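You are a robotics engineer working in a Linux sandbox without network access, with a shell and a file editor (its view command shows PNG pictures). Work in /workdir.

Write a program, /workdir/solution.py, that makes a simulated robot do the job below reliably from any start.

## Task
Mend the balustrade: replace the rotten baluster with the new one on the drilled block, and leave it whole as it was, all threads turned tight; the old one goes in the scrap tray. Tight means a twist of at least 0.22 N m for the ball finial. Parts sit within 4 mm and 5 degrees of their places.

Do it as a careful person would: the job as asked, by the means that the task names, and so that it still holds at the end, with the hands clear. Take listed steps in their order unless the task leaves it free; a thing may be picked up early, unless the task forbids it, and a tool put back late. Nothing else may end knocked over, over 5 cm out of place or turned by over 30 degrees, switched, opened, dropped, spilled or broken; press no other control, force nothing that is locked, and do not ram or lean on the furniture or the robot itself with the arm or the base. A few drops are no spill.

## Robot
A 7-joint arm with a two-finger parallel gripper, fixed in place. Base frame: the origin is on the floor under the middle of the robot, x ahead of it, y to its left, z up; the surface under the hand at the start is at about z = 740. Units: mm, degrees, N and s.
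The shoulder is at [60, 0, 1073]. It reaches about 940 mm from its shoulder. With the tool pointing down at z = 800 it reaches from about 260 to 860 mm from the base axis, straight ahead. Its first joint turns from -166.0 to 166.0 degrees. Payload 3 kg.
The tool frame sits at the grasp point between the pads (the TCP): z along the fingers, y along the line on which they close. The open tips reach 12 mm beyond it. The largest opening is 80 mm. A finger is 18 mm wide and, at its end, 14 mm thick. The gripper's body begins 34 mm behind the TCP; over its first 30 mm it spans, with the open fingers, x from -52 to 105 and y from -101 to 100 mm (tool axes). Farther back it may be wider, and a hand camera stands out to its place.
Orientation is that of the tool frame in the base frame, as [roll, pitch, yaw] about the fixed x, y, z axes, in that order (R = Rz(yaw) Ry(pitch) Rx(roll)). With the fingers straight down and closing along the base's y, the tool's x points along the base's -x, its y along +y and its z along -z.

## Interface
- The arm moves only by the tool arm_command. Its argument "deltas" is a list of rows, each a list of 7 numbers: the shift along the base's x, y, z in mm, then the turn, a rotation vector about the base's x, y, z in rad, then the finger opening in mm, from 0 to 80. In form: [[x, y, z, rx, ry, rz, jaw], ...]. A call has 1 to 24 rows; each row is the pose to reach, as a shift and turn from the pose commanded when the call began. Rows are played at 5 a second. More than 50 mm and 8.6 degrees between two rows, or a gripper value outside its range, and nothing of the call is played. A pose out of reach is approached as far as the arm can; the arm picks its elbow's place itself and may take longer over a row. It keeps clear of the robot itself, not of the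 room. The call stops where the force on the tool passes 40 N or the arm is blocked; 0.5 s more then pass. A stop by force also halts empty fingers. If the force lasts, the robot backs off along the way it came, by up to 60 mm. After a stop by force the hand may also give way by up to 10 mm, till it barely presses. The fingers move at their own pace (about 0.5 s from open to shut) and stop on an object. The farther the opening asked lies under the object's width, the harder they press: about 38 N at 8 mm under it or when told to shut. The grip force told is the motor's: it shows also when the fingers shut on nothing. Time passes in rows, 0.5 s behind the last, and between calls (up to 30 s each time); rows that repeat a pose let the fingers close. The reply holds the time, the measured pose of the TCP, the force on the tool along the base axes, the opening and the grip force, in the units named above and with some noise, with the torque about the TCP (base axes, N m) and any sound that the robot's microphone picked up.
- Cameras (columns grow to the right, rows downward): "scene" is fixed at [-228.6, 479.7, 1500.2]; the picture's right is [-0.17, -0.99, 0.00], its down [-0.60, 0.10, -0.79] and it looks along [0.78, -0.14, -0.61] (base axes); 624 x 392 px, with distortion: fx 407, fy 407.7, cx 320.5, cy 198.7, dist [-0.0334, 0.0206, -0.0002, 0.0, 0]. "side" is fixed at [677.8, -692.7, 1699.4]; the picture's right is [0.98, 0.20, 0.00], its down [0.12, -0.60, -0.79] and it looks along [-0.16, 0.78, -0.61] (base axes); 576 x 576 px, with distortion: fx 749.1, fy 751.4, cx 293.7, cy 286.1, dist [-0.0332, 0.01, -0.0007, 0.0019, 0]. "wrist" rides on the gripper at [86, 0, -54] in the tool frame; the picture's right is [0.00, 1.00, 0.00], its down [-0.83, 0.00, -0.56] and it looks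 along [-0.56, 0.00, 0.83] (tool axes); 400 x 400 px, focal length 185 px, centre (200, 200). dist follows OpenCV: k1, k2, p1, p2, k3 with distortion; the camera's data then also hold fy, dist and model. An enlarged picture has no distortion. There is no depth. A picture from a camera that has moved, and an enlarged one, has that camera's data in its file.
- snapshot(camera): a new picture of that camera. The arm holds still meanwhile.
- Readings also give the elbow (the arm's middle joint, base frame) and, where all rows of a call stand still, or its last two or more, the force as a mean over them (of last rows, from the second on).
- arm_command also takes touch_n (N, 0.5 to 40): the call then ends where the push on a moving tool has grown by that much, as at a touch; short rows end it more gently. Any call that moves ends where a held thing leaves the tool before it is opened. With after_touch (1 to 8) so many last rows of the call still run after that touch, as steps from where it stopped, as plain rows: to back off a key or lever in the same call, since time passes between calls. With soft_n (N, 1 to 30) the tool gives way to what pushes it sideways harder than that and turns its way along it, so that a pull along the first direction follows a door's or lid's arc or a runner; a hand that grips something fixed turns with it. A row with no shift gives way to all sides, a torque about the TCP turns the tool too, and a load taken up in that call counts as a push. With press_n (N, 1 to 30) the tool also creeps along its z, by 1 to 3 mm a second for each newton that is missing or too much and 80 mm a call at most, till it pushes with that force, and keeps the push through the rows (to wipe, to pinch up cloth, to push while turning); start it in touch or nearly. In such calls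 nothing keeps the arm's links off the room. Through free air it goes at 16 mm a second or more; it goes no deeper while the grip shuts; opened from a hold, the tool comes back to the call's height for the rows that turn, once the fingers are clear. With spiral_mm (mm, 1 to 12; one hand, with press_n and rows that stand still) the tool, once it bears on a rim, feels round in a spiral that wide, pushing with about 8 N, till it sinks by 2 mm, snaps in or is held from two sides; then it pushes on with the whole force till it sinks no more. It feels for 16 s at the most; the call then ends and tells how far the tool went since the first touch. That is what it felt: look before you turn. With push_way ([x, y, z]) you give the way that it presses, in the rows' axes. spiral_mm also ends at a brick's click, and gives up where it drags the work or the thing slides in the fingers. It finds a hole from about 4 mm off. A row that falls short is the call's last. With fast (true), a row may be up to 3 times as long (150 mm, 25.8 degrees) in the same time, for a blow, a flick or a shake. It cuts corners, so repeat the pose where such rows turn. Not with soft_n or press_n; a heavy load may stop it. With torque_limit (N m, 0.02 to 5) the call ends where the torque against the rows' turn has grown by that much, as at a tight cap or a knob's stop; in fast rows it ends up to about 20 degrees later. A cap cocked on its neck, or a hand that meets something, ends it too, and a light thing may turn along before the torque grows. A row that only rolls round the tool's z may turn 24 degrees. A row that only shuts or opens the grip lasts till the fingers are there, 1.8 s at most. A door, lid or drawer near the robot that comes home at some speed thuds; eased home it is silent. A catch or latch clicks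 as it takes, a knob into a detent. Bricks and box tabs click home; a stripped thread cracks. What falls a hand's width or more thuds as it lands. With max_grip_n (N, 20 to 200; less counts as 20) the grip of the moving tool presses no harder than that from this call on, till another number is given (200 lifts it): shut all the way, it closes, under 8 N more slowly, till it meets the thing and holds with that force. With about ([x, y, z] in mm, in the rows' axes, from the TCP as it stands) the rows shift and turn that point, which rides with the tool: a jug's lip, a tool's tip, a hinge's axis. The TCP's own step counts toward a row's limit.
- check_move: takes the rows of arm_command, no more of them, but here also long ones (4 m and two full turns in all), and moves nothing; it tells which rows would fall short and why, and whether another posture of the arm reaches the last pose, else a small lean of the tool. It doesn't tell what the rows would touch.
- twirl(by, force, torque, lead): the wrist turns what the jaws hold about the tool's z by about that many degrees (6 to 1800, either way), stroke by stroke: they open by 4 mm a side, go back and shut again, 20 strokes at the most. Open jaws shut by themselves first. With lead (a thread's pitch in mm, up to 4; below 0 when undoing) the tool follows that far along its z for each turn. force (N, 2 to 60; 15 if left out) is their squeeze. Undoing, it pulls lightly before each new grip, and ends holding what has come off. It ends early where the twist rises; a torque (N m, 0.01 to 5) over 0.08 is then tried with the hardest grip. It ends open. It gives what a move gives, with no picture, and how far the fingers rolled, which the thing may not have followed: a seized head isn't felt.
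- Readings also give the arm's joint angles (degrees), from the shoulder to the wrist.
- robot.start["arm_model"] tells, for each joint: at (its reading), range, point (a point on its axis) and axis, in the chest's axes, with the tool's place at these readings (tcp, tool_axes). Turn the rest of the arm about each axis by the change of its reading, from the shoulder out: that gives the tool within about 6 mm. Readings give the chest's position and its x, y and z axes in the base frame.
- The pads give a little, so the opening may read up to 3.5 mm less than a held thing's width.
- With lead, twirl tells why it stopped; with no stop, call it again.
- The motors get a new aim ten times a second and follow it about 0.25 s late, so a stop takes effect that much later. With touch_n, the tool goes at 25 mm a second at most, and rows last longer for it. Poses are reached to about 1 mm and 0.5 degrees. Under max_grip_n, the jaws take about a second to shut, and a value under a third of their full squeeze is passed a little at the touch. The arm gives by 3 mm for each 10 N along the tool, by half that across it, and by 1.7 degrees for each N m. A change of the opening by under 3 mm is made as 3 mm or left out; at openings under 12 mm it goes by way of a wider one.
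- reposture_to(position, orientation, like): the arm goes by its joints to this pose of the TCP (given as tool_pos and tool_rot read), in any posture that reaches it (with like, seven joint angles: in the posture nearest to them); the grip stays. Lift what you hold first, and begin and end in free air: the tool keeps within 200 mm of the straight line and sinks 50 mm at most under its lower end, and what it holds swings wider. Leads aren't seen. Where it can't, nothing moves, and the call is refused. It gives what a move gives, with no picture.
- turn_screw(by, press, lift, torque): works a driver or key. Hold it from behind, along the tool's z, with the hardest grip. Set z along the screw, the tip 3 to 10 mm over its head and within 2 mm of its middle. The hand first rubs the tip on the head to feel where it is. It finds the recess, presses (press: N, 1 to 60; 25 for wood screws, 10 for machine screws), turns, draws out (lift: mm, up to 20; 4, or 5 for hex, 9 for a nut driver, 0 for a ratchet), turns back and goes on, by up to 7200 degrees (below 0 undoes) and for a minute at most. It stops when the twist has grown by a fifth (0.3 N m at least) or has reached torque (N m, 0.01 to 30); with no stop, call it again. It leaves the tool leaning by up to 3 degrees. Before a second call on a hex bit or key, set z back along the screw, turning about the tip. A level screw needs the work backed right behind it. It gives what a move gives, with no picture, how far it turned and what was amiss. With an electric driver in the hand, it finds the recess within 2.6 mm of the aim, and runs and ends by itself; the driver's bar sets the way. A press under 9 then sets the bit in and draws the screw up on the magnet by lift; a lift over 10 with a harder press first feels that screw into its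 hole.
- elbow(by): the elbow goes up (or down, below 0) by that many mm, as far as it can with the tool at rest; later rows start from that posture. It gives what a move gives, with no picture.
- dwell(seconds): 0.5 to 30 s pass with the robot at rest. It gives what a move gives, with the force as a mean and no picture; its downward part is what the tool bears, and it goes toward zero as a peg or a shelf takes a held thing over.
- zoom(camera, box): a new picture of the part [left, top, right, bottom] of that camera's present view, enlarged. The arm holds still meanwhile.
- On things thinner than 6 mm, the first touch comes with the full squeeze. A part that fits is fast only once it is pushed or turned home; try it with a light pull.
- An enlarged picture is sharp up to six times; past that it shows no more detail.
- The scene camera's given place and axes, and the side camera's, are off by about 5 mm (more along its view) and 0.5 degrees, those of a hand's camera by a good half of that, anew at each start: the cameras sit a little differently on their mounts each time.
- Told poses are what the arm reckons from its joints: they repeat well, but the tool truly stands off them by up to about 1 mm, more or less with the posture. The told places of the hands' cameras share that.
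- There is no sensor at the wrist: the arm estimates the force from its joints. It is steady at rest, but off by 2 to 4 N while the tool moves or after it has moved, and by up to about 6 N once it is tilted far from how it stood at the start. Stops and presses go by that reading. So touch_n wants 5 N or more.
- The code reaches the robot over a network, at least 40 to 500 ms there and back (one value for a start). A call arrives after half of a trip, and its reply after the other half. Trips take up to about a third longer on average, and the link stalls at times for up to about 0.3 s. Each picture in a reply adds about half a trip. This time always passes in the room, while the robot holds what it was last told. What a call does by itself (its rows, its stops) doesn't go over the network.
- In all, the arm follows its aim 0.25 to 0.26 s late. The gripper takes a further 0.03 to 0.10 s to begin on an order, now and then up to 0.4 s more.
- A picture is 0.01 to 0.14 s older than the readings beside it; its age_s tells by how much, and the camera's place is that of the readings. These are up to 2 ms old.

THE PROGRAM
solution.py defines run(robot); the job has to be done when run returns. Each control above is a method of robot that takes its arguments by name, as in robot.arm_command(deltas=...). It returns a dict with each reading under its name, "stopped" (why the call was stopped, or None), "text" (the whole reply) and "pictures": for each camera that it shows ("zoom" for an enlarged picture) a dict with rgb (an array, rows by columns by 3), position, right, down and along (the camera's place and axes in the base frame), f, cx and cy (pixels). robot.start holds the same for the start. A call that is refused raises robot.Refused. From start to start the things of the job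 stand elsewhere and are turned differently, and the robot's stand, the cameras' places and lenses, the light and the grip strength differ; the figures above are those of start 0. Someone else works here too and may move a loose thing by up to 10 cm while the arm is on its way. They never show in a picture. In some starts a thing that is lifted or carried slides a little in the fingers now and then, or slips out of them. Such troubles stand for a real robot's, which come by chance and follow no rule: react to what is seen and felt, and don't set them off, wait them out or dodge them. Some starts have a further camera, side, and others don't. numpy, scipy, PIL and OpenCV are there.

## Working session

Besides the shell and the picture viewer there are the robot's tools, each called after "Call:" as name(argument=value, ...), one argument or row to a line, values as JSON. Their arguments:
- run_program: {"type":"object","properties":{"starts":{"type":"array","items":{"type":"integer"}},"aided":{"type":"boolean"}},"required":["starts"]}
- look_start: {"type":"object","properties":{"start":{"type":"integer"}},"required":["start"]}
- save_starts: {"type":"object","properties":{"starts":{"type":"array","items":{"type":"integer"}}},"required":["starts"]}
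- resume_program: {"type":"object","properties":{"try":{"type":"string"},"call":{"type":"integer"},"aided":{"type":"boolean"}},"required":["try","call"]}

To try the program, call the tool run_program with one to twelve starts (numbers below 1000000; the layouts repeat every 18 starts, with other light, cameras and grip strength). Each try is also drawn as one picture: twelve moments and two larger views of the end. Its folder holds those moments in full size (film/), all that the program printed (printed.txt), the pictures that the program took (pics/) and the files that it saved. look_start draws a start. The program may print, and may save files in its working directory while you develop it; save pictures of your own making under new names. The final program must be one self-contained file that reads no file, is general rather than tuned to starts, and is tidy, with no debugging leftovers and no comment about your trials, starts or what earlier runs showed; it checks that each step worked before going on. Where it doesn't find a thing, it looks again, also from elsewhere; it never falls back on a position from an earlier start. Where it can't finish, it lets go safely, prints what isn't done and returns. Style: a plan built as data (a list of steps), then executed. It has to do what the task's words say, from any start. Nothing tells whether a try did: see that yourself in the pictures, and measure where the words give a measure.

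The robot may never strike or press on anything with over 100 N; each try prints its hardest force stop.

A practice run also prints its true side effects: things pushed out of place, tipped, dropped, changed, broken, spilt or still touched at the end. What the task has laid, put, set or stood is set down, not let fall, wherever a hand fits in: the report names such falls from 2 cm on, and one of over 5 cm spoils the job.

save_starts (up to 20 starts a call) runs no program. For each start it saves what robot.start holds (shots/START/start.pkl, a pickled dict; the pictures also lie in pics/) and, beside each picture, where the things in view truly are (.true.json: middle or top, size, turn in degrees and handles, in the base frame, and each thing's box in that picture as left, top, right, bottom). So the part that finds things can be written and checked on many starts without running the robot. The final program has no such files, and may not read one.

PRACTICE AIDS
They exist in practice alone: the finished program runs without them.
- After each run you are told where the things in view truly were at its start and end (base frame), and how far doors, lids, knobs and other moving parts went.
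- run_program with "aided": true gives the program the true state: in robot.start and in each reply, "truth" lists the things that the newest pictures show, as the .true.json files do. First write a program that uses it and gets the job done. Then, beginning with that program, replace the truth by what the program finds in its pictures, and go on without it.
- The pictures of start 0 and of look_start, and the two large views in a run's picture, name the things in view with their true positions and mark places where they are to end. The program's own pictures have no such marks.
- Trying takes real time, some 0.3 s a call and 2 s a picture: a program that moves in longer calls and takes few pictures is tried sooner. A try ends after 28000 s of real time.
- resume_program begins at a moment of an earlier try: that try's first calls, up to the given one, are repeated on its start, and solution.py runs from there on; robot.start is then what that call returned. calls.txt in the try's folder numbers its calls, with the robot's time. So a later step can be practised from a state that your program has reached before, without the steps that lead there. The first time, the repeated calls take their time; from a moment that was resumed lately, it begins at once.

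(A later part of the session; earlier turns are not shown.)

```bash
cd /workdir && ls && wc -l src/*.py && cat dev/mk.sh && cat src/10_geometry.py src/20_parts.py
```

```text
dev
pics
runs
shots
solution.py
src
start0
   264 src/10_geometry.py
   115 src/20_parts.py
   214 src/30_vision.py
   125 src/40_search.py
   277 src/50_arm.py
   304 src/60_job.py
   539 src/70_skills.py
   226 src/90_plan.py
  2064 total
# mk.sh [final] | mk.sh RUNDIR FIRSTSTEP ENDSTEP
cd /workdir
if [ "$1" = final ]; then cat src/[1-9]*.py > solution.py; else cat src/[1-9]*.py dev/debug.py > solution.py; fi
if [ -n "$2" ]; then d=$(ls -d /workdir/runs/$1*); echo "_RESUME = ('$d', $2, $3)" >> solution.py; basename $d; grep -m1 "== $2 " $d/log.txt; fi
python3 -c "import solution"; rm -rf __pycache__
if [ -n "$DROPS" ]; then echo "_DROPS[:] = [$DROPS]" >> solution.py; fi
"""Mends a balustrade: takes it apart, swaps its rotten baluster for the new one and screws it together again.

Each thing is found by fitting a model of its outline to the pictures. The steps stand in PLAN, at the end.
"""
import copy
import functools
import itertools
import math

import cv2
import numpy as np
from scipy import ndimage
from scipy.spatial import cKDTree
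from scipy.spatial.transform import Rotation

# ---------------------------------------------------------------- geometry

UP = np.array([0.0, 0.0, 1.0])
TOOL_DOWN = np.diag([-1.0, 1.0, -1.0])
SHOULDER = np.array([60.0, 0.0, 1073.0])
BENCH_Z = 740.0


def vec(*xyz):
    return np.array(xyz, float)


def unit(v):
    return v / max(np.linalg.norm(v), 1e-9)


def wrap(angle, middle=0.0, period=360.0):
    return (angle - middle + period / 2) % period - period / 2 + middle


def heading(angle):
    return vec(math.cos(math.radians(angle)), math.sin(math.radians(angle)), 0)


def bearing(v):
    return math.degrees(math.atan2(v[1], v[0]))


def azimuth(point):
    return bearing(point - SHOULDER)


def around_robot(side, radius, z=BENCH_Z):
    return SHOULDER * [1, 1, 0] + radius * heading(side) + z * UP


def turn(rotvec):
    return Rotation.from_rotvec(rotvec).as_matrix()


def yawed(angle):
    return turn(UP * math.radians(angle))


def tipped(angle, slope=0.0):
    """A turn about x by angle, then about y by slope."""
    return Rotation.from_euler("xy", [angle, slope], degrees=True).as_matrix()


def swing(a, b):
    """The smallest rotation that takes direction a to direction b."""
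    axis = np.cross(a, b)
    return turn(unit(axis) * math.atan2(np.linalg.norm(axis), a @ b))


def angle_between(a, b):
    return math.degrees(math.atan2(np.linalg.norm(np.cross(a, b)), a @ b))


class Box:
    """A block with rounded edges."""

    def __init__(self, low, high, rounding=0.5):
        self.low, self.high, self.rounding = vec(*low), vec(*high), rounding

    def edges(self, eye, spacing):
        middle, half = (self.low + self.high) / 2, (self.high - self.low) / 2
        core = half - self.rounding
        eye, axes, found = eye - middle, np.eye(3), []
        for k in range(3):
            i, j = (k + 1) % 3, (k + 2) % 3
            count = max(2, int(2 * half[k] / spacing))
            run = np.outer(np.linspace(-1, 1, count) * max(core[k] - 2, 0), axes[k])
            for si in (-1, 1):
                for sj in (-1, 1):
                    facing = int(si * eye[i] > half[i]) + int(sj * eye[j] > half[j])
                    if facing == 0:
                        continue
                    corner = si * core[i] * axes[i] + sj * core[j] * axes[j]
                    out = unit(si * axes[i] + sj * axes[j])
                    if facing == 1:
                        normal = unit(np.cross(axes[k], eye - corner))
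                        out = normal * np.sign(normal @ out)
                    weight = 1.0 if facing == 1 else 0.5 / max(1.0, self.rounding)
                    found.append(edge_rows(middle + corner + self.rounding * out + run, axes[k], weight))
        return found

    def blocks(self, points, eye):
        inset = 0.3 + 0.35 * self.rounding
        ray = eye - points
        ray[np.abs(ray) < 1e-9] = 1e-9
        a, b = (self.low + inset - points) / ray, (self.high - inset - points) / ray
        enter, leave = np.minimum(a, b).max(1), np.maximum(a, b).min(1)
        return (leave > np.maximum(enter, 0)) & (enter < 1)

    def distance(self, points):
        """How far points lie outside the block; below zero inside it."""
        out = np.maximum(self.low - points, points - self.high)
        return np.linalg.norm(np.maximum(out, 0), axis=1) + np.minimum(out.max(1), 0)

    def fill(self, spacing):
        lines = [np.linspace(a, b, int((b - a) / spacing) + 2) for a, b in zip(self.low, self.high)]
        return np.stack(np.meshgrid(*lines), -1).reshape(-1, 3)


class Pan(Box):
    """A shallow open box; it hides nothing that lies in it."""

    def blocks(self, points, eye):
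        return np.zeros(len(points), bool)


class Lathe:
    """A turned solid about an upright axis; the profile lists (radius, height) from the foot up."""

    def __init__(self, profile, x=0.0):
        self.profile, self.origin = np.array(profile, float), vec(x, 0, 0)

    def edges(self, eye, spacing):
        eye = eye - self.origin
        rho, towards = math.hypot(eye[0], eye[1]) + 1e-9, math.atan2(eye[1], eye[0])
        rings = np.vstack([[0, self.profile[0, 1]], self.profile, [0, self.profile[-1, 1]]])
        steps = np.diff(rings, axis=0)
        lengths = np.linalg.norm(steps, axis=1)
        normals = np.c_[steps[:, 1], -steps[:, 0]] / lengths[:, None]
        found = []
        for (r, z), (dr, dz), (nr, nz), length in zip(rings, steps, normals, lengths):
            cosine = (r - nz * (eye[2] - z) / nr) / rho if nr > 1e-6 else 2
            if abs(cosine) < 1:
                count = max(1, round(length / spacing))
                s = (np.arange(count) + 0.5) / count
                for phi in (towards + math.acos(cosine), towards - math.acos(cosine)):
                    out = vec(math.cos(phi), math.sin(phi), 0)
                    points = np.outer(r + s * dr, out) + np.outer(z + s * dz, UP)
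                    found.append(edge_rows(self.origin + points, unit(dr * out + dz * UP), 1.0))
        for (r, z), below, above in zip(rings[1:-1], normals, normals[1:]):
            if below[0] * above[1] - below[1] * above[0] <= 0:
                continue
            phi = np.linspace(0, 2 * math.pi, max(10, int(2 * math.pi * r / spacing)), endpoint=False)
            seen = sum((n[0] * (rho * np.cos(phi) - r) + n[1] * (eye[2] - z) > 0) * 1 for n in (below, above))
            weight = np.where(seen == 1, 1.0, np.where((seen == 2) & (below @ above < 0.4), 0.5, 0.0))
            found.append(circle_rows(self.origin + z * UP, r, phi + towards, weight)[weight > 0])
        return found

    def blocks(self, points, eye):
        start, ray = points - self.origin, eye - points
        a = (ray[:, :2] ** 2).sum(1) + 1e-9
        b = (ray[:, :2] * start[:, :2]).sum(1)
        root = b * b - a * ((start[:, :2] ** 2).sum(1) - self.profile[:, 0].max() ** 2)
        hit = np.zeros(len(points), bool)
        near = np.flatnonzero(root > 0)
        ends = np.clip((-b[near, None] + np.sqrt(root[near, None]) * [-1, 1]) / a[near, None], 0, 1)
        s = ends[:, :1] + np.diff(ends) * np.linspace(0, 1, 24)
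        path = start[near, None] + s[..., None] * ray[near, None]
        radius = np.interp(path[..., 2], self.profile[:, 1], self.profile[:, 0], left=0, right=0)
        inside = (path[..., 2] > self.profile[0, 1] + 0.2) & (path[..., 2] < self.profile[-1, 1] - 0.2)
        hit[near] = (inside & (np.hypot(path[..., 0], path[..., 1]) < radius - 0.3)).any(1)
        return hit

    def fill(self, spacing):
        heights = np.linspace(self.profile[0, 1], self.profile[-1, 1], int(np.ptp(self.profile[:, 1]) / spacing) + 2)
        radii = np.interp(heights, self.profile[:, 1], self.profile[:, 0])
        ring = np.array([heading(a) for a in range(0, 360, 45)] + [vec(0, 0, 0)])
        return self.origin + np.concatenate([r * ring + z * UP for r, z in zip(radii, heights)])


class Bound(Lathe):
    """A rough hull of a thing whose outline is not used."""

    def edges(self, eye, spacing):
        return []


class Hole:
    """The mouth of a drilled hole in a face that looks up (side 1) or down (side -1)."""

    def __init__(self, x, z, radius, side=1):
        self.centre, self.radius, self.side = vec(x, 0, z), radius, side

    def edges(self, eye, spacing):
        if (eye[2] - self.centre[2]) * self.side <= 0:
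            return []
        return [circle_rows(self.centre, self.radius, np.linspace(0, 2 * math.pi, 20, endpoint=False), 1.0)]

    def blocks(self, points, eye):
        return np.zeros(len(points), bool)

    def fill(self, spacing):
        return self.centre[None]


def edge_rows(points, tangents, weights):
    """Edge samples as rows of point, tangent and weight."""
    rows = np.empty((len(points), 7))
    rows[:, :3], rows[:, 3:6], rows[:, 6] = points, tangents, weights
    return rows


def circle_rows(centre, radius, phi, weights):
    c, s = np.cos(phi), np.sin(phi)
    return edge_rows(centre + radius * np.c_[c, s, 0 * c], np.c_[-s, c, 0 * c], weights)


class Body:
    """A rigid thing: solids in its own frame, with that frame's origin and axes in the base frame."""

    def __init__(self, name, solids, origin=(0, 0, 0), axes=None, tint="wood"):
        self.name, self.solids, self.tint = name, solids, tint
        self.origin, self.axes = vec(*origin), np.eye(3) if axes is None else axes

    def at(self, origin, axes):
        return Body(self.name, self.solids, origin, axes, self.tint)

    def world(self, local):
        return self.origin + np.asarray(local, float) @ self.axes.T

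    def local(self, world):
        return (world - self.origin) @ self.axes

    def pose(self):
        return self.origin.copy(), self.axes.copy()

    def put(self, origin, axes):
        self.origin, self.axes = origin.copy(), axes.copy()

    def yaw(self):
        return bearing(self.axes[:, 0])

    def tilt(self):
        return angle_between(self.axes[:, 2], UP)

    def edges(self, eye, spacing):
        eye = self.local(eye)
        rows = np.vstack([np.zeros((0, 7))] + [e for s in self.solids for e in s.edges(eye, spacing)])
        return edge_rows(self.world(rows[:, :3]), rows[:, 3:6] @ self.axes.T, rows[:, 6])

    def blocks(self, points, eye):
        points, eye = self.local(points), self.local(eye)
        return np.any([s.blocks(points, eye) for s in self.solids], axis=0)

    def fill(self, spacing):
        return self.world(np.vstack([s.fill(spacing) for s in self.solids]))


def move_together(bodies, pivot, shift, rotation):
    for body in bodies:
        body.put(pivot + shift + rotation @ (body.origin - pivot), rotation @ body.axes)


# ---------------------------------------------------------------- the parts (mm)

STUD_X = (-135.0, 135.0)
SOCKET_X = (-81.0, -27.0, 27.0, 81.0)
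SILL_TOP, POST_TOP, STUD_TOP = 36.0, 166.0, 211.0
SHOULDER_Z, TIP_Z = 65.0, 77.5          # a baluster's shoulders and tenon tips, from its middle
FINIAL_FOOT = 28.6                      # from the middle of the ball down to the finial's foot
THREAD_PITCH, THREAD_DEPTH = 1.25, 7.5
BLOCK_TOP, TRAY_FLOOR = 24.0, 4.0
HALF_TURN = np.arange(0, 180, 7.5)
RAIL_RESTS = [(0, 0, 0), (90, 0, 0), (0, 0, POST_TOP + 14)] + [(0, slope, 0) for slope in range(6, 60, 8)]

HALF_BALUSTER = [(11.2, 1.2), (10.5, 2.6), (7, 6.4), (8.2, 16), (13, 41), (12.3, 47.4), (8.2, 53.2), (11.4, 56.2),
                 (11.4, SHOULDER_Z), (6.1, SHOULDER_Z + 0.01), (6.1, 71), (5.4, 73.5), (3.5, TIP_Z)]


class Kind:
    """A sort of part: its solids, and how it is gripped.

    grip: from its origin up to the grip; width: between the pads; opening: of the fingers on their way to it;
    depth: of its seat; rests: how it may come to rest after a fall, as tilt, slope and level over the bench.
    The first rest is the one in which it lies flat.
    """

    def __init__(self, solids, tint="wood", grip=0.0, width=0.0, opening=0.0, depth=0.0, rests=()):
        self.solids, self.tint, self.rests = solids, tint, rests
        self.grip, self.width, self.opening, self.depth = grip, width, opening, depth
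        self.round = isinstance(solids[0], Lathe)
        self.points = np.vstack([solid.fill(5) for solid in solids])
        self.hull = Box(self.points.min(0), self.points.max(0))

    def height(self, tilt=0.0, slope=0.0):
        """How high its origin is over what it rests on, when it is tipped like this."""
        return -(self.points @ tipped(tilt, slope).T)[:, 2].min()


STUDS = {x: Lathe([(4, POST_TOP), (4, STUD_TOP - 2), (2.9, STUD_TOP)], x) for x in STUD_X}
SOCKETS = {x: Hole(x, SILL_TOP, 6.5) for x in SOCKET_X}
SILL = Kind([Box((-165, -42.5, 0), (165, 42.5, SILL_TOP)), *STUDS.values(), *SOCKETS.values()]
            + [Box((x - 17, -17, SILL_TOP), (x + 17, 17, POST_TOP)) for x in STUD_X])
BALUSTER = Kind([Lathe([(r, -z) for r, z in HALF_BALUSTER[::-1]] + HALF_BALUSTER)],
                grip=51, width=24.5, opening=42, depth=12.5,
                rests=[(90, 0, 0)] + [(tilt, 0, level) for tilt in (84, 70, 50, 25) for level in (0, 18, SILL_TOP)])
DRILLED_RAIL = Kind([Box((-160, -19, -7), (160, 19, 7))]
                    + [Hole(x, 7, 5) for x in STUD_X] + [Hole(x, 7, 6.5) for x in SOCKET_X],
                    grip=8, width=38, opening=62, depth=45, rests=RAIL_RESTS)
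HANDRAIL = Kind([Box((-172.5, -25, -11), (172.5, 25, 11), 2.0)] + [Hole(x, 11, 5) for x in STUD_X],
                grip=4, width=50, opening=74, depth=31, rests=RAIL_RESTS)
FINIAL = Kind([Lathe([(15, -FINIAL_FOOT), (15, -23.8), (7.5, -17.1), (8.2, -14.8), (13.5, -10.2), (16.7, -3.1),
                      (17, 2.9), (13.7, 11.2), (8, 15.6), (2.3, 17.1)])],
              width=33.5, opening=52, depth=2,
              rests=[(tilt, 0, level) for tilt in (86, 0) for level in (0, SILL_TOP, POST_TOP + 36)])
BLOCK = Kind([Bound([(48, 0), (48, BLOCK_TOP)])], tint="grey")
TRAY = Kind([Pan((-59, -104, 0), (59, 104, 29), 1.5)], tint="red")
TRAY_HOLLOW = Box((-48, -93, 1), (48, 93, 99))


class Part(Body):
    """A thing of the job.

    base is the part that carries it and home its place on the sill; slack is how many degrees a finial is undone.
    A part that has fallen is still to be set down properly, wherever it has landed.
    """

    def __init__(self, name, kind, home=None):
        super().__init__(name, kind.solids, tint=kind.tint)
        self.kind, self.home, self.base, self.slack, self.fallen = kind, home, None, 0.0, False

    def set_on(self, base, place):
        self.base = base
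        self.put(base.world(place), base.axes)

    def lies(self):
        return self.tilt() > 12

    def is_on_edge(self):
        return not self.kind.round and abs(self.axes[2, 1]) > 0.5

    def long_axis(self):
        return self.axes[:, 2 if self.kind.round else 0]

    def turns(self):
        """The turns about the upright that make the part look different."""
        if self.lies() if self.kind.round else abs(self.axes[2, 0]) > 0.05:
            return np.r_[HALF_TURN, HALF_TURN + 180]
        return [0.0] if self.kind.round else HALF_TURN

    def is_held_by_middle(self, grip):
        return self.kind is BALUSTER and abs(self.local(grip.position)[2]) < 25

    def upright_lean(self, grip):
        """The lean at which the tool, once it holds the part in this grip, has it upright; 90 where that won't do."""
        if self.is_held_by_middle(grip):
            return 90.0
        head = self.axes[:, 2] * (-1 if self.kind is BALUSTER and self.local(grip.position)[2] < 0 else 1)
        return grip.lean - math.degrees(math.atan2(-head @ heading(grip.yaw), head[2]))

    def is_righted_by(self, grip):
        """Whether the hand, from this grip, can turn the part upright and still stay off the bench."""
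        return -68 < self.upright_lean(grip) < 48 and abs(grip.axes[:, 1] @ self.axes[:, 2]) < 0.2

    def opening(self):
        """How wide the fingers are on their way to the part; a lying finial may be taken end to end."""
        return self.kind.opening + 12 * (self.kind is FINIAL and self.lies())

    def grip_point(self):
        return self.world(self.kind.grip * UP)

    def guides(self):
        """The studs or the socket that the part goes onto."""
        if not self.kind.round:
            return list(STUDS.values())
        return [{**STUDS, **SOCKETS}[self.home[0]]]
```

```bash
cd /workdir && cat src/70_skills.py
```

```text
# ---------------------------------------------------------------- handling the parts

LEANS = (0, 10, 17, 22, 27)
LYING_LEANS = (0, 12, 24, -22, -44)     # the hand just clears the bench at the extremes
RAKE = 65.0                             # how far a part is drawn along the bench in one go


class Handling(Workplace):
    """Taking parts up, setting them down and putting them in their seats."""

    def lean_for(self, *points):
        """The least lean of the tool at which the arm reaches these points."""
        return min(LEANS, key=lambda lean: lean + sum(Pose(p, azimuth(p), lean).strain() for p in points))

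    def facing(self, yaw):
        """A small merit for a yaw at which the camera sees the balusters side by side."""
        return 6 * abs(heading(yaw) @ self.sill.axes[:, 1])

    def grips(self, part, leans=(0,)):
        """The poses in which the fingers can take a part."""
        point = part.grip_point()
        if not part.kind.round:
            return [Pose.of(point, part.axes @ yawed(flip) @ TOOL_DOWN) for flip in (0, 180)]
        if not part.lies():
            return [Pose(point, azimuth(point) + twist, lean) for twist in range(-100, 191, 10) for lean in leans]
        if part.kind is FINIAL:     # by its ball, or end to end
            ways = [(1, 0, side, lean) for side in (0, -30, 30, 180, 150, 210) for lean in LYING_LEANS]
            ways += [(1, -5.5, side, lean) for side in (90, -90) for lean in LYING_LEANS]
        else:                       # near either end, the fingers tipped towards its middle, or at the middle
            ways = [(end, part.kind.grip, side, lean) for end in (1, -1) for side in (0, 180) for lean in LYING_LEANS
                    if lean * heading(side)[0] >= 0]
            ways += [(1, 0, side, lean) for side in (0, 180) for lean in LYING_LEANS]
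        poses = [Pose(part.world(end * height * UP), wrap(bearing(-end * part.axes[:, 2]) + side, azimuth(point) + 45),
                      lean).backed(6.5) for end, height, side, lean in ways]
        body = part.fill(5)         # none of it may reach the gripper's body
        return [pose for pose in poses if ((body - pose.position) @ pose.axes[:, 2]).min() > -32]

    def reach_for(self, part, grips, bonus=lambda pose: 0.0):
        """Bring the open fingers round a part, in the best of the poses that grips() gives for it."""
        arm, blocked = self.arm, []

        def nearest(grip):
            return min(grips(), key=grip.apart_from)

        def promise(pose):
            return bonus(pose) - sum(max(0, 60 - pose.apart_from(other)) for other in blocked)

        for _ in range(6):
            points, arm.jaw = self.obstacles([part]), part.opening()
            merit, (grip,) = self.choose([(self.worth(pose, points) + promise(pose), [pose]) for pose in grips()])
            if merit < -90:
                raise Trouble(f"the {part.name} is out of reach")
            lookout = grip.backed(65) if part.kind.round else grip.shifted(150 * UP + 50 * grip.axes[:, 0])
            self.travel(lookout.within_reach())
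            if self.locate(part):
                continue
            grip = nearest(grip)
            self.hop(grip.backed(42))
            if arm.feel(grip, 8):
                blocked.append(grip)
            elif self.confirm([self.eyes.close_up([part])], [part], (2, 2, 0.5, *LEVEL, 1)):
                return arm.move(nearest(grip))
            arm.move(grip.backed(42))
        raise Trouble(f"the fingers did not get round the {part.name}")

    def shut_on(self, part):
        self.arm.squeeze(part.kind.width - 9.5)
        if not -3.5 < self.arm.opening - part.kind.width < 3.5 + part.opening() - part.kind.opening:
            raise Trouble(f"the fingers did not get hold of the {part.name}")

    def lift(self, part):
        """Draw the gripped part up and out of its seat, and from the balustrade out to the open side."""
        tool = self.arm.tool
        across = tool.axes[:, 1]
        if part.kind is BALUSTER and part.local(tool.position)[2] < 0:
            part.axes = part.axes @ tipped(180)
        if abs(part.axes[:, 2] @ across) < 0.7:
            part.origin = part.origin - (part.grip_point() - tool.position) @ across * across
        self.arm.pick_up(part)
        base, part.base = part.base, None
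        if base and not part.kind.round and part.tilt() > 1:
            self.level(part)
        if not self.arm.pull(14 + (part.kind.depth if base else 0)):
            self.give_up(part, "does not come away")
        front = self.sill.axes[:, 1] * np.sign(self.sill.local(SHOULDER)[1])
        aside = self.arm.aim.shifted(90 * front + 15 * UP).within_reach()
        if base is self.sill and self.gaps(aside, self.obstacles([])).min() > 25:
            self.hop(aside)

    def level(self, rail):
        """Raise the low end of a held rail that is cocked on the studs."""
        aim, rotation = self.arm.aim, swing(rail.axes[:, 2], UP)
        pivot = max(rail.world([(x, 0, 0) for x in STUD_X]), key=lambda end: end[2])
        self.arm.feel(Pose.of(pivot + rotation @ (aim.position - pivot), rotation @ aim.axes, aim.yaw), 20)

    def give_up(self, part, why):
        """Let go of a part that is stuck; how it sits then has to be found out."""
        self.arm.lost = part
        self.release(part)
        raise Trouble(f"the {part.name} {why}")

    def ease(self, part, points):
        """How well the fingers can take a part as it lies; a rail on its edge they cannot."""
        if part.is_on_edge():
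            return -math.inf
        return min(15, max(self.worth(pose, points, part.opening()) for pose in self.grips(part)))

    def rakes(self, part, way, points):
        """Poses with the shut fingertips behind or on a lying part, to draw it along way; each with its merit."""
        body = part.fill(5)
        run = (body - part.origin) @ part.long_axis()
        for offset in (0, -0.3, 0.3, -0.6, 0.6):
            section = body[np.abs(run - offset * run.max()) < 15]
            middle = section.mean(0)
            back = middle * [1, 1, 0] + ((section - middle) @ way).min() * way
            height = max(self.sill.origin[2] + 19, section[:, 2].max() - 5)
            for behind, side, lean in itertools.product((18, 9, 0, -9), (0, 180), LYING_LEANS):
                if lean * heading(side)[0] <= 0:
                    point = back - behind * way + height * UP
                    pose = Pose(point, wrap(bearing(way) + side, azimuth(point) + 45), lean)
                    end = pose.shifted(RAKE * way)
                    worth = min(8, self.worth(pose, points, 0), self.worth(end, points, 0))
                    yield worth + 0.4 * behind - 10 * abs(offset) - 0.1 * abs(lean), [pose, end]

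    def rake_out(self, part):
        """Draw a hemmed-in part to where it can be gripped; that also tips a rail over which stands on its edge."""
        arm = self.arm
        for _ in range(4):
            points, options = self.obstacles([part]), []
            ease = self.ease(part, points)
            for side in (-1, 1) if ease < -25 else ():
                way, there = side * unit(np.cross(UP, part.long_axis())), copy.copy(part)
                there.put(part.origin + RAKE * way, part.axes)
                if not part.kind.round:
                    there.put(there.origin * [1, 1, 0] + (BENCH_Z + part.kind.height()) * UP, yawed(part.yaw()))
                later, room = self.ease(there, points), there.kind.hull.distance(there.local(points)).min()
                if later > ease + 5:
                    options += [(merit + 0.3 * later + min(room, 0), poses)
                                for merit, poses in self.rakes(part, way, points) if merit > -25]
            if not options:
                return
            start, end = self.choose(options)[1]
            arm.jaw = 0
            self.travel(start.shifted(45 * UP))
            arm.feel(start, 6)
            arm.feel(end.at_height(max(end.position[2], arm.aim.position[2] - 3)), 16)
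            arm.move(arm.aim.shifted(45 * UP))
            arm.jaw = 80
            self.find_anew(part)

    def take(self, part, leans=(0,), bonus=lambda pose: 0.0):
        if not part.base and (part.lies() or not part.kind.round):
            self.rake_out(part)
        if part.is_on_edge():
            raise Trouble(f"the {part.name} does not lie flat")
        self.reach_for(part, lambda: self.grips(part, leans), bonus)
        self.shut_on(part)
        self.lift(part)

    def check_hold(self):
        """Look how the held part lies in the fingers now: it may have slid down or swung."""
        part = self.arm.held
        if fit_held(self.eyes.close_up([part]), part, self.things, self.arm.tool.axes) < GOOD_FIT:
            raise Trouble(f"the {part.name} does not lie in the fingers as it should")
        self.arm.take_hold(part)

    def release(self, part):
        self.arm.let_go(part.opening())
        self.arm.move(self.arm.aim.backed(45), step=12)

    def resting_pose(self, part, place, yaw):
        """The pose that has the held part on place: upright, or nearly, if the hand has room for that; else lying."""
        upright = self.arm.pose_for(place, yaw)
        tilt = np.clip(upright.lean, -56, 30) - upright.lean
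        if abs(upright.lean) > 40 if part.kind is BALUSTER else abs(tilt) > 20 or abs(upright.roll) > 12:
            return self.arm.pose_lying(place, yaw)
        return self.arm.pose_for(place + part.kind.height(tilt) * UP, yaw, tilt)

    def free_places(self, part, reserved, twists):
        """Free places on the bench for a part, as merit, place and the tool's yaw; the roomy ones come first."""
        bench, hull, others = self.bench, part.kind.hull, self.besides([part])
        room = np.minimum(bench.room, bench.distance_to(others + reserved))
        tall = [thing for thing in others if thing.fill(999)[:, 2].max() > BENCH_Z + 100]
        elbow_room = np.minimum(bench.distance_to(tall), bench.distance_from(bench.height >= 100) + 60)
        places = bench.grid[::2, ::2][room[::2, ::2] > 30]
        places = places[np.abs(np.linalg.norm((places - SHOULDER)[:, :2], axis=1) - 560) < 190]
        sides = np.array([azimuth(place) for place in places])
        inland = part.kind.round * np.minimum(bench.inland[bench.cells(places)], 260)      # round parts may roll
        length = {FINIAL: 0.0, BALUSTER: TIP_Z}.get(part.kind, hull.high[0] - hull.high[1] / 2)
        spine, options = np.linspace(-length, length, 23)[:, None, None], []
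        for twist in twists:
            ways = np.array([heading(side + twist) for side in sides]).reshape(-1, 3)
            margins = room[bench.cells(places + spine * ways)].min(0) - hull.high[1]
            merits = (np.minimum(margins, 50) + 0.25 * np.minimum(elbow_room[bench.cells(places)], 210)
                      + 0.25 * inland - 0.02 * np.linalg.norm(places - self.sill.origin, axis=1))
            options += [(merits[k], places[k], sides[k] + twist) for k in np.flatnonzero(margins > 12)]
        if not options:
            raise Trouble(f"there is no room on the bench for the {part.name}")
        spread = np.random.default_rng(0).uniform(0, 12, len(options))
        return [options[k] for k in np.argsort([-option[0] for option in options] - spread)[:300]]

    def spot_for_rail(self, rail, reserved):
        """A stand-in for a rail at the place on the bench that would suit it best."""
        points, best = self.obstacles([rail]), (-math.inf, None)
        for merit, place, yaw in self.free_places(rail, reserved, range(-90, 181, 10)):
            spot = rail.at(place + rail.kind.height() * UP, yawed(yaw))
            pose = Pose(spot.origin + rail.kind.grip * UP, yaw)
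            if merit + 40 - pose.strain() > best[0]:
                best = max(best, (merit + self.worth(pose, points, rail.kind.opening), spot), key=lambda b: b[0])
        return best[1]

    def parking(self, part, shunned):
        """Where to put the held part, and the tool's yaw there. That leaves room for the rails still to come off."""
        arm, points, reserved, options = self.arm, self.obstacles([]), list(shunned), []
        for rail in self.things:
            if rail.base is self.sill and not rail.kind.round and self.parts["new baluster"].base is not self.sill:
                reserved.append(self.spot_for_rail(rail, reserved))
        outward = 5 < arm.pose_for(part.origin, 0).lean < 28
        twists = range(-40, 41, 20) if outward else range(-90, 181, 30 if part.kind.round else 10)
        for merit, place, yaw in self.free_places(part, reserved, twists):
            pose = self.resting_pose(part, place, yaw)
            if options and merit + 40 - pose.strain() < max(option[0] for option in options) - 5:
                continue
            worth, there = self.worth(pose, points, part.opening()), copy.copy(part)
            there.put(*arm.carried(pose))
            if there.tilt() > 45:
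                regrips = [self.worth(grip, points) for grip in self.grips(there) if there.is_righted_by(grip)]
                worth = min(worth, max(regrips, default=-100))
            options.append((merit + min(worth, 3 * worth), [pose], place, yaw))
        return self.choose(options)[2:]

    def set_down(self, part):
        """Put the held part on a free place on the bench."""
        arm, shunned = self.arm, []
        for leeway in (3.5, 3.5, 18):
            place, yaw = self.parking(part, shunned)
            self.travel(self.resting_pose(part, place, yaw).shifted(55 * UP))
            self.check_hold()
            pose = self.resting_pose(part, place, yaw)
            arm.move(pose.shifted(50 * UP))
            arm.feel(pose.shifted(-2 * UP), 6)
            fingertips = arm_bodies(arm.tool, arm.opening)[0].fill(999)[:, 2].min()
            if arm.tool.position[2] < pose.position[2] + leeway or fingertips < BENCH_Z + 2:
                part.put(*arm.carried(arm.tool.at_height(pose.position[2])))
                if not part.lies():
                    part.axes = swing(part.axes[:, 2], UP) @ part.axes
                return self.release(part)
            shunned.append(part.at(*part.pose()))
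            arm.move(arm.aim.shifted(50 * UP))
        raise Trouble(f"the {part.name} could not be set down")

    def sight_guides(self, part, lookout):
        """From lookout(), find exactly where the studs or the socket for the held part are."""
        for _ in range(4):
            self.travel(lookout().within_reach())
            if self.locate(self.sill):
                continue
            guides = Body("guides", part.guides(), *self.sill.pose(), tint="grey")
            spread = (1.5, 1.5, 0.2, 0, 0, 0 if part.kind.round else 0.5)
            if fit([self.eyes.close_up([guides])], [guides], self.things, spread) > GOOD_FIT - 0.15:
                move_together(self.group(self.sill), self.sill.origin, guides.origin - self.sill.origin,
                              guides.axes @ self.sill.axes.T)
            return
        raise Trouble("the balustrade does not stay in its place")

    def hover(self, origin, yaw):
        """Bring the held part exactly to origin."""
        self.hop(self.arm.pose_for(origin, yaw))
        self.check_hold()
        pose = self.arm.pose_for(origin, yaw)
        self.arm.move(pose, angle_step=4)
        error = (pose.position - self.arm.tool.position) * [1, 1, 0]
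        if np.linalg.norm(error) > 0.4:
            self.arm.move(pose.shifted(error))

    def seat_yaw(self, part):
        """The tool's yaw for putting the held baluster or rail in its place."""
        arm, home = self.arm, self.sill.world(part.home)
        if part.kind.round:
            points = self.obstacles([])
            poses = [arm.pose_for(home, yaw) for yaw in self.socket_yaws(home)]
            return self.choose([(self.facing(pose.yaw) + self.worth(pose, points, part.kind.opening),
                                 [pose.shifted(40 * UP), pose]) for pose in poses])[1][0].yaw
        yaw = arm.tool.yaw + self.sill.yaw() - part.yaw()
        yaws = [wrap(yaw + flip, azimuth(home) + 45) for flip in (0, 180)]
        return yaws[0] if arm.pose_for(home, yaws[0]).strain() <= arm.pose_for(home, yaws[1]).strain() + 20 else yaws[1]

    def socket_yaws(self, home):
        return wrap(self.sill.yaw() + np.arange(0, 360, 10), azimuth(home) + 45)

    def enter(self, part, rim):
        """Lower the held part 6 mm past the height where it meets its guides. Returns whether it took them all."""
        arm = self.arm
        goal = arm.aim.shifted((rim - 6 - part.origin[2]) * UP)
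        poses = arm.aim.line_to(goal.shifted(7 * UP), 3.0)
        for k in range(1, 19):
            sway = 0.0 if part.kind.round else 1.3 * min(1, (18 - k) / 3)
            poses.append(Pose(goal.position + sway * heading(60 * k) + 7 * (1 - k / 18) * UP,
                              goal.yaw + 0.3 * sway * math.sin(k / 2), goal.lean, goal.roll))
        arm.play(poses, touch_n=12)
        self.check_hold()
        ends = part.world([(0, 0, 0)] if part.kind.round else [(x, 0, 0) for x in STUD_X])
        return ends[:, 2].max() < rim - 2.7

    def seat(self, part):
        """Lower the held baluster or rail into its place on the sill, and let go of it."""
        arm, depth = self.arm, part.kind.depth

        def lookout():
            pose = arm.pose_for(self.sill.world(part.home) + (depth + 25) * UP, self.seat_yaw(part))
            if part.kind.round:
                return pose
            crosswise = pose.yaw + (90 if pose.yaw < azimuth(pose.position) + 45 else -90)
            return Pose(pose.position + 70 * UP + 40 * heading(crosswise), crosswise)

        for offset in (0, 0, 1.5, -1.5):
            self.sight_guides(part, lookout)
            home = self.sill.world(part.home + [offset, 0, 0])
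            self.hover(home + (depth + 7) * UP, arm.aim.yaw if part.kind.round else self.seat_yaw(part))
            start = arm.aim
            if self.enter(part, home[2] + depth):
                arm.feel(start.shifted(-(depth + 8.5) * UP), 8)
                if part.origin[2] < home[2] + 3.5:
                    part.set_on(self.sill, part.home)
                    return self.release(part)
            if not arm.pull(start.position[2] - arm.aim.position[2]):
                self.give_up(part, "is stuck")
        raise Trouble(f"the {part.name} did not go into its place")

    def laying_path(self, part, way, slope):
        """Poses that set the held baluster's foot down at one end of the tray and lower its head to the other."""
        along = way * self.tray.axes[:, 1]
        yaw = wrap(bearing(along * np.sign(slope)), azimuth(self.tray.origin) + 45)
        if slope == 90:
            return [self.arm.pose_lying(self.tray.world((0, 0, TRAY_FLOOR + z)), yaw) for z in (12, 6, 2, -1)]
        foot = self.tray.world((0, 0, TRAY_FLOOR + 2)) + 76 * along
        tip = (part.world(-TIP_Z * UP) - self.arm.tool.position) @ self.arm.tool.axes
        length, lean = math.hypot(tip[0], tip[2]), slope - math.degrees(math.atan2(-tip[0], tip[2]))
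        rises = np.linspace(math.radians(90 - abs(slope)), math.asin(29 / length), 12)
        return [Pose(foot + length * (math.sin(rise) * UP - math.cos(rise) * along), yaw, lean)
                for rise, lean in zip(rises, np.linspace(lean, math.copysign(24, slope), 12))]

    def lay_in_tray(self, part):
        """Lay the held baluster down in the tray; in a light grip it swivels as its foot touches."""
        arm = self.arm
        self.look_from_above(self.tray.origin, 440)
        self.locate(self.tray)
        self.check_hold()
        for _ in range(4):
            points, options = self.obstacles([self.tray]), []
            crosswise = abs(arm.pose_for(part.origin, 0).lean) > 45
            for way, slope in itertools.product((1, -1), (90,) if crosswise else (-40, 40, -30, 30)):
                path = self.laying_path(part, way, slope)
                options.append((min(self.worth(pose, points) for pose in path[::-3]), path, way, slope))
            _, path, way, slope = self.choose(options)
            self.travel(path[0].shifted(45 * UP))
            if not self.locate(self.tray):
                break
        self.check_hold()
        path = self.laying_path(part, way, slope)
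        arm.feel(path[0].shifted(6 * UP), 10)
        arm.set_jaw(arm.jaw, max_grip_n=20)
        arm.play(path, touch_n=14)
        if arm.tool.position[2] > path[-1].position[2] + 12:
            raise Trouble(f"the {part.name} did not go down into the tray")
        part.put(self.tray.world((0, 0, TRAY_FLOOR + 13)), swing(UP, -way * self.tray.axes[:, 1]))
        self.release(part)


# ---------------------------------------------------------------- the threads

FREE_AFTER = 360 * THREAD_DEPTH / THREAD_PITCH      # degrees of turn from tight to free
NEARLY_HOME = 45.0                                  # degrees before tight, from where the turning is slow
TIGHT = 0.22                                        # N m


class Threading(Handling):
    """Turning the finials off and on, stroke by stroke, about the upright through the ball."""

    def stroke_range(self, finial):
        """The tool's lean, and the least and greatest yaw of a stroke, at the finial's stud."""
        ball = self.sill.world(finial.home)
        points, side, choices = self.obstacles(self.group(self.sill)), azimuth(ball), []
        for lean in LEANS:
            yaws = side + (np.arange(-80, 81, 5) if lean else np.arange(-100, 191, 5))
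            poses = [Pose(ball + 10 * UP, yaw, lean) for yaw in yaws]
            runs, _ = ndimage.label([pose.stretch() <= MAX_STRETCH and self.gaps(pose, points)[:4].min() > 0
                                     for pose in poses])
            if runs.any():
                run = yaws[runs == 1 + np.argmax(np.bincount(runs)[1:])]
                choices.append((min(np.ptp(run), 120 if lean else 300) - lean, lean, run[0], run[-1]))
        if not choices or max(choices)[3] - max(choices)[2] < 30:
            raise Trouble(f"the {finial.name} is out of reach")
        return max(choices)[1:]

    def thread_height(self, finial):
        """Where the ball of a finial on its stud is, going by how far it is undone."""
        return self.sill.world(finial.home)[2] + THREAD_PITCH * np.clip(finial.slack, 0, FREE_AFTER) / 360

    def grip_ball(self, finial, yaw, lean):
        self.reach_for(finial, lambda: [Pose(finial.origin * [1, 1, 0] + self.thread_height(finial) * UP, yaw, lean)])

    def stroke(self, finial, yaw, step=22.0, press=0.0, **options):
        """Turn the tool to this yaw about the finial's axis; shut fingers take the finial along its thread.

        With press, the tool aims that many mm too low, and so holds the balustrade down.
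        """
        arm = self.arm
        start, slack, shut = arm.aim, finial.slack, arm.jaw < finial.kind.width
        finial.slack = slack + shut * (yaw - start.yaw)
        goal = Pose(finial.origin * [1, 1, 0] + (self.thread_height(finial) - press) * UP, yaw, start.lean)
        stopped = arm.play(start.line_to(goal, 5.0, min(step, 8.4 if abs(goal.lean) > 0.5 else 22)), **options)
        finial.slack = slack + shut * (arm.aim.yaw - start.yaw)
        finial.origin = finial.origin * [1, 1, 0] + self.thread_height(finial) * UP
        return stopped

    def comes_away(self):
        """Pull lightly on the gripped finial: does it follow?"""
        arm = self.arm
        start, height, force = arm.aim, arm.tool.position[2], arm.force[2]
        arm.move(start.shifted(3.2 * UP))
        follows = arm.tool.position[2] > height + 1.5 and arm.force[2] > min(force, 0) - 3.5
        arm.move(start)
        return follows

    def inch(self, finial, way, offset=0.0):
        """One grip of small steps, undoing (way 1) or tightening (-1); bearing down keeps the balustrade in place.

        Returns the twist that the fingers held at the end, and whether the balustrade has turned along all the same.
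        """
        arm = self.arm
        lean, low, high = self.stroke_range(finial)
        self.grip_ball(finial, (low + high) / 2 - 16 * way + offset, lean)
        idle, stood, twists = arm.twist, self.sill.yaw(), []
        self.shut_on(finial)
        while len(twists) < 8 and sum(twists[-3:]) < 1.5:
            self.stroke(finial, arm.aim.yaw + 4 * way, step=2, press=2.5)
            twists.append(way * (idle - arm.twist))
        self.stroke(finial, arm.aim.yaw)
        loaded = arm.twist
        arm.set_jaw(finial.kind.opening)    # the reading's own error stays the same while the arm is at rest
        twist = way * (arm.twist - loaded)
        self.release(finial)
        self.locate(finial)
        return twist, way * wrap(self.sill.yaw() - stood) > 3

    def loosen(self, finial):
        """Undo a finial slowly, grip by grip, till it turns freely. A quick turn could take the balustrade along."""
        for number in range(15):
            twist, dragged = self.inch(finial, 1, 7 * (number % 4) - 10)
            if twist < TIGHT and not dragged:
                return
            finial.slack = 0.0
        raise Trouble(f"the {finial.name} does not come loose")

    def unscrew(self, finial):
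        """Turn a finial off its stud and lift it."""
        arm = self.arm
        if finial.slack < 30:
            self.loosen(finial)
        lean, low, high = self.stroke_range(finial)
        self.grip_ball(finial, low, lean)
        while finial.slack < 2.5 * FREE_AFTER:
            self.shut_on(finial)
            if self.stroke(finial, high):
                raise Trouble(f"the {finial.name} does not turn")
            if finial.slack > FREE_AFTER + 200 and self.comes_away():
                finial.slack = FREE_AFTER
                return self.lift(finial)
            arm.set_jaw(finial.kind.opening)
            self.stroke(finial, low)
        raise Trouble(f"the {finial.name} does not come off")

    def stand_up(self, finial):
        """Bring a lying finial onto its foot. If it lies awkwardly for that, it is laid out in a free place first."""
        for _ in range(4):
            if not finial.lies():
                return
            self.take(finial, bonus=lambda grip: 38.0 * finial.is_righted_by(grip))
            self.set_down(finial)
            self.find_anew(finial)
        raise Trouble(f"the {finial.name} does not stand")

    def fetch(self, finial, lean):
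        """Take a finial up at the lean that its stud needs. One that is hemmed in goes to a freer place first."""
        for leans in (LEANS, LEANS, [lean]):
            self.stand_up(finial)
            self.take(finial, leans, lambda pose: 30.0 * (pose.lean == lean))
            if abs(self.arm.pose_for(finial.origin, 0).lean - lean) < 3 or len(leans) == 1:
                return
            self.set_down(finial)

    def start_thread(self, finial, low, high):
        """Set the held finial on its stud and give it a first stroke."""
        arm = self.arm
        for _ in range(4):
            self.sight_guides(finial, lambda: arm.pose_for(self.sill.world(finial.home) + 35 * UP, high))
            top = self.sill.world(finial.home) + THREAD_DEPTH * UP
            self.hover(top + 8 * UP, high)
            arm.feel(arm.aim.shifted(-9.5 * UP), 8)
            if finial.origin[2] < top[2] + 3:
                ball = top - 1.5 * UP
                count = math.ceil((high - low) / 8)
                arm.play([arm.pose_for(ball - THREAD_PITCH * (high - yaw) / 360 * UP, yaw)
                          for yaw in np.linspace(high, low, count + 1)])
                arm.move(arm.aim.shifted(1.5 * UP))
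                if not self.comes_away():
                    arm.let_go(finial.kind.opening)
                    finial.slack = FREE_AFTER - (high - low)
                    finial.set_on(self.sill, finial.home + THREAD_PITCH * finial.slack / 360 * UP)
                    return
            arm.move(arm.aim.shifted(20 * UP))
        raise Trouble(f"the {finial.name} does not take the thread")

    def spin_down(self, finial):
        """Turn a finial down its thread in quick strokes, till it is nearly home or the twist rises."""
        lean, low, high = self.stroke_range(finial)
        self.grip_ball(finial, high, lean)
        while True:
            self.shut_on(finial)
            stopped = self.stroke(finial, max(low, high - finial.slack + NEARLY_HOME - 5), torque_limit=0.3)
            if stopped or finial.slack < NEARLY_HOME:
                return self.release(finial)
            self.arm.set_jaw(finial.kind.opening)
            self.stroke(finial, high)

    def tighten(self, finial):
        """Turn a finial that sits on its thread home. Turning the whole balustrade takes more than a tight one asks."""
        for _ in range(30):
            if finial.slack > NEARLY_HOME:
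                self.spin_down(finial)
            twist, dragged = self.inch(finial, -1)
            if twist > TIGHT + 0.1 or dragged:
                print(f"The {finial.name} is tight; it held {twist:.2f} N m.")
                finial.slack = 0.0
                return finial.set_on(self.sill, finial.home)
        raise Trouble(f"the {finial.name} does not get tight")
```

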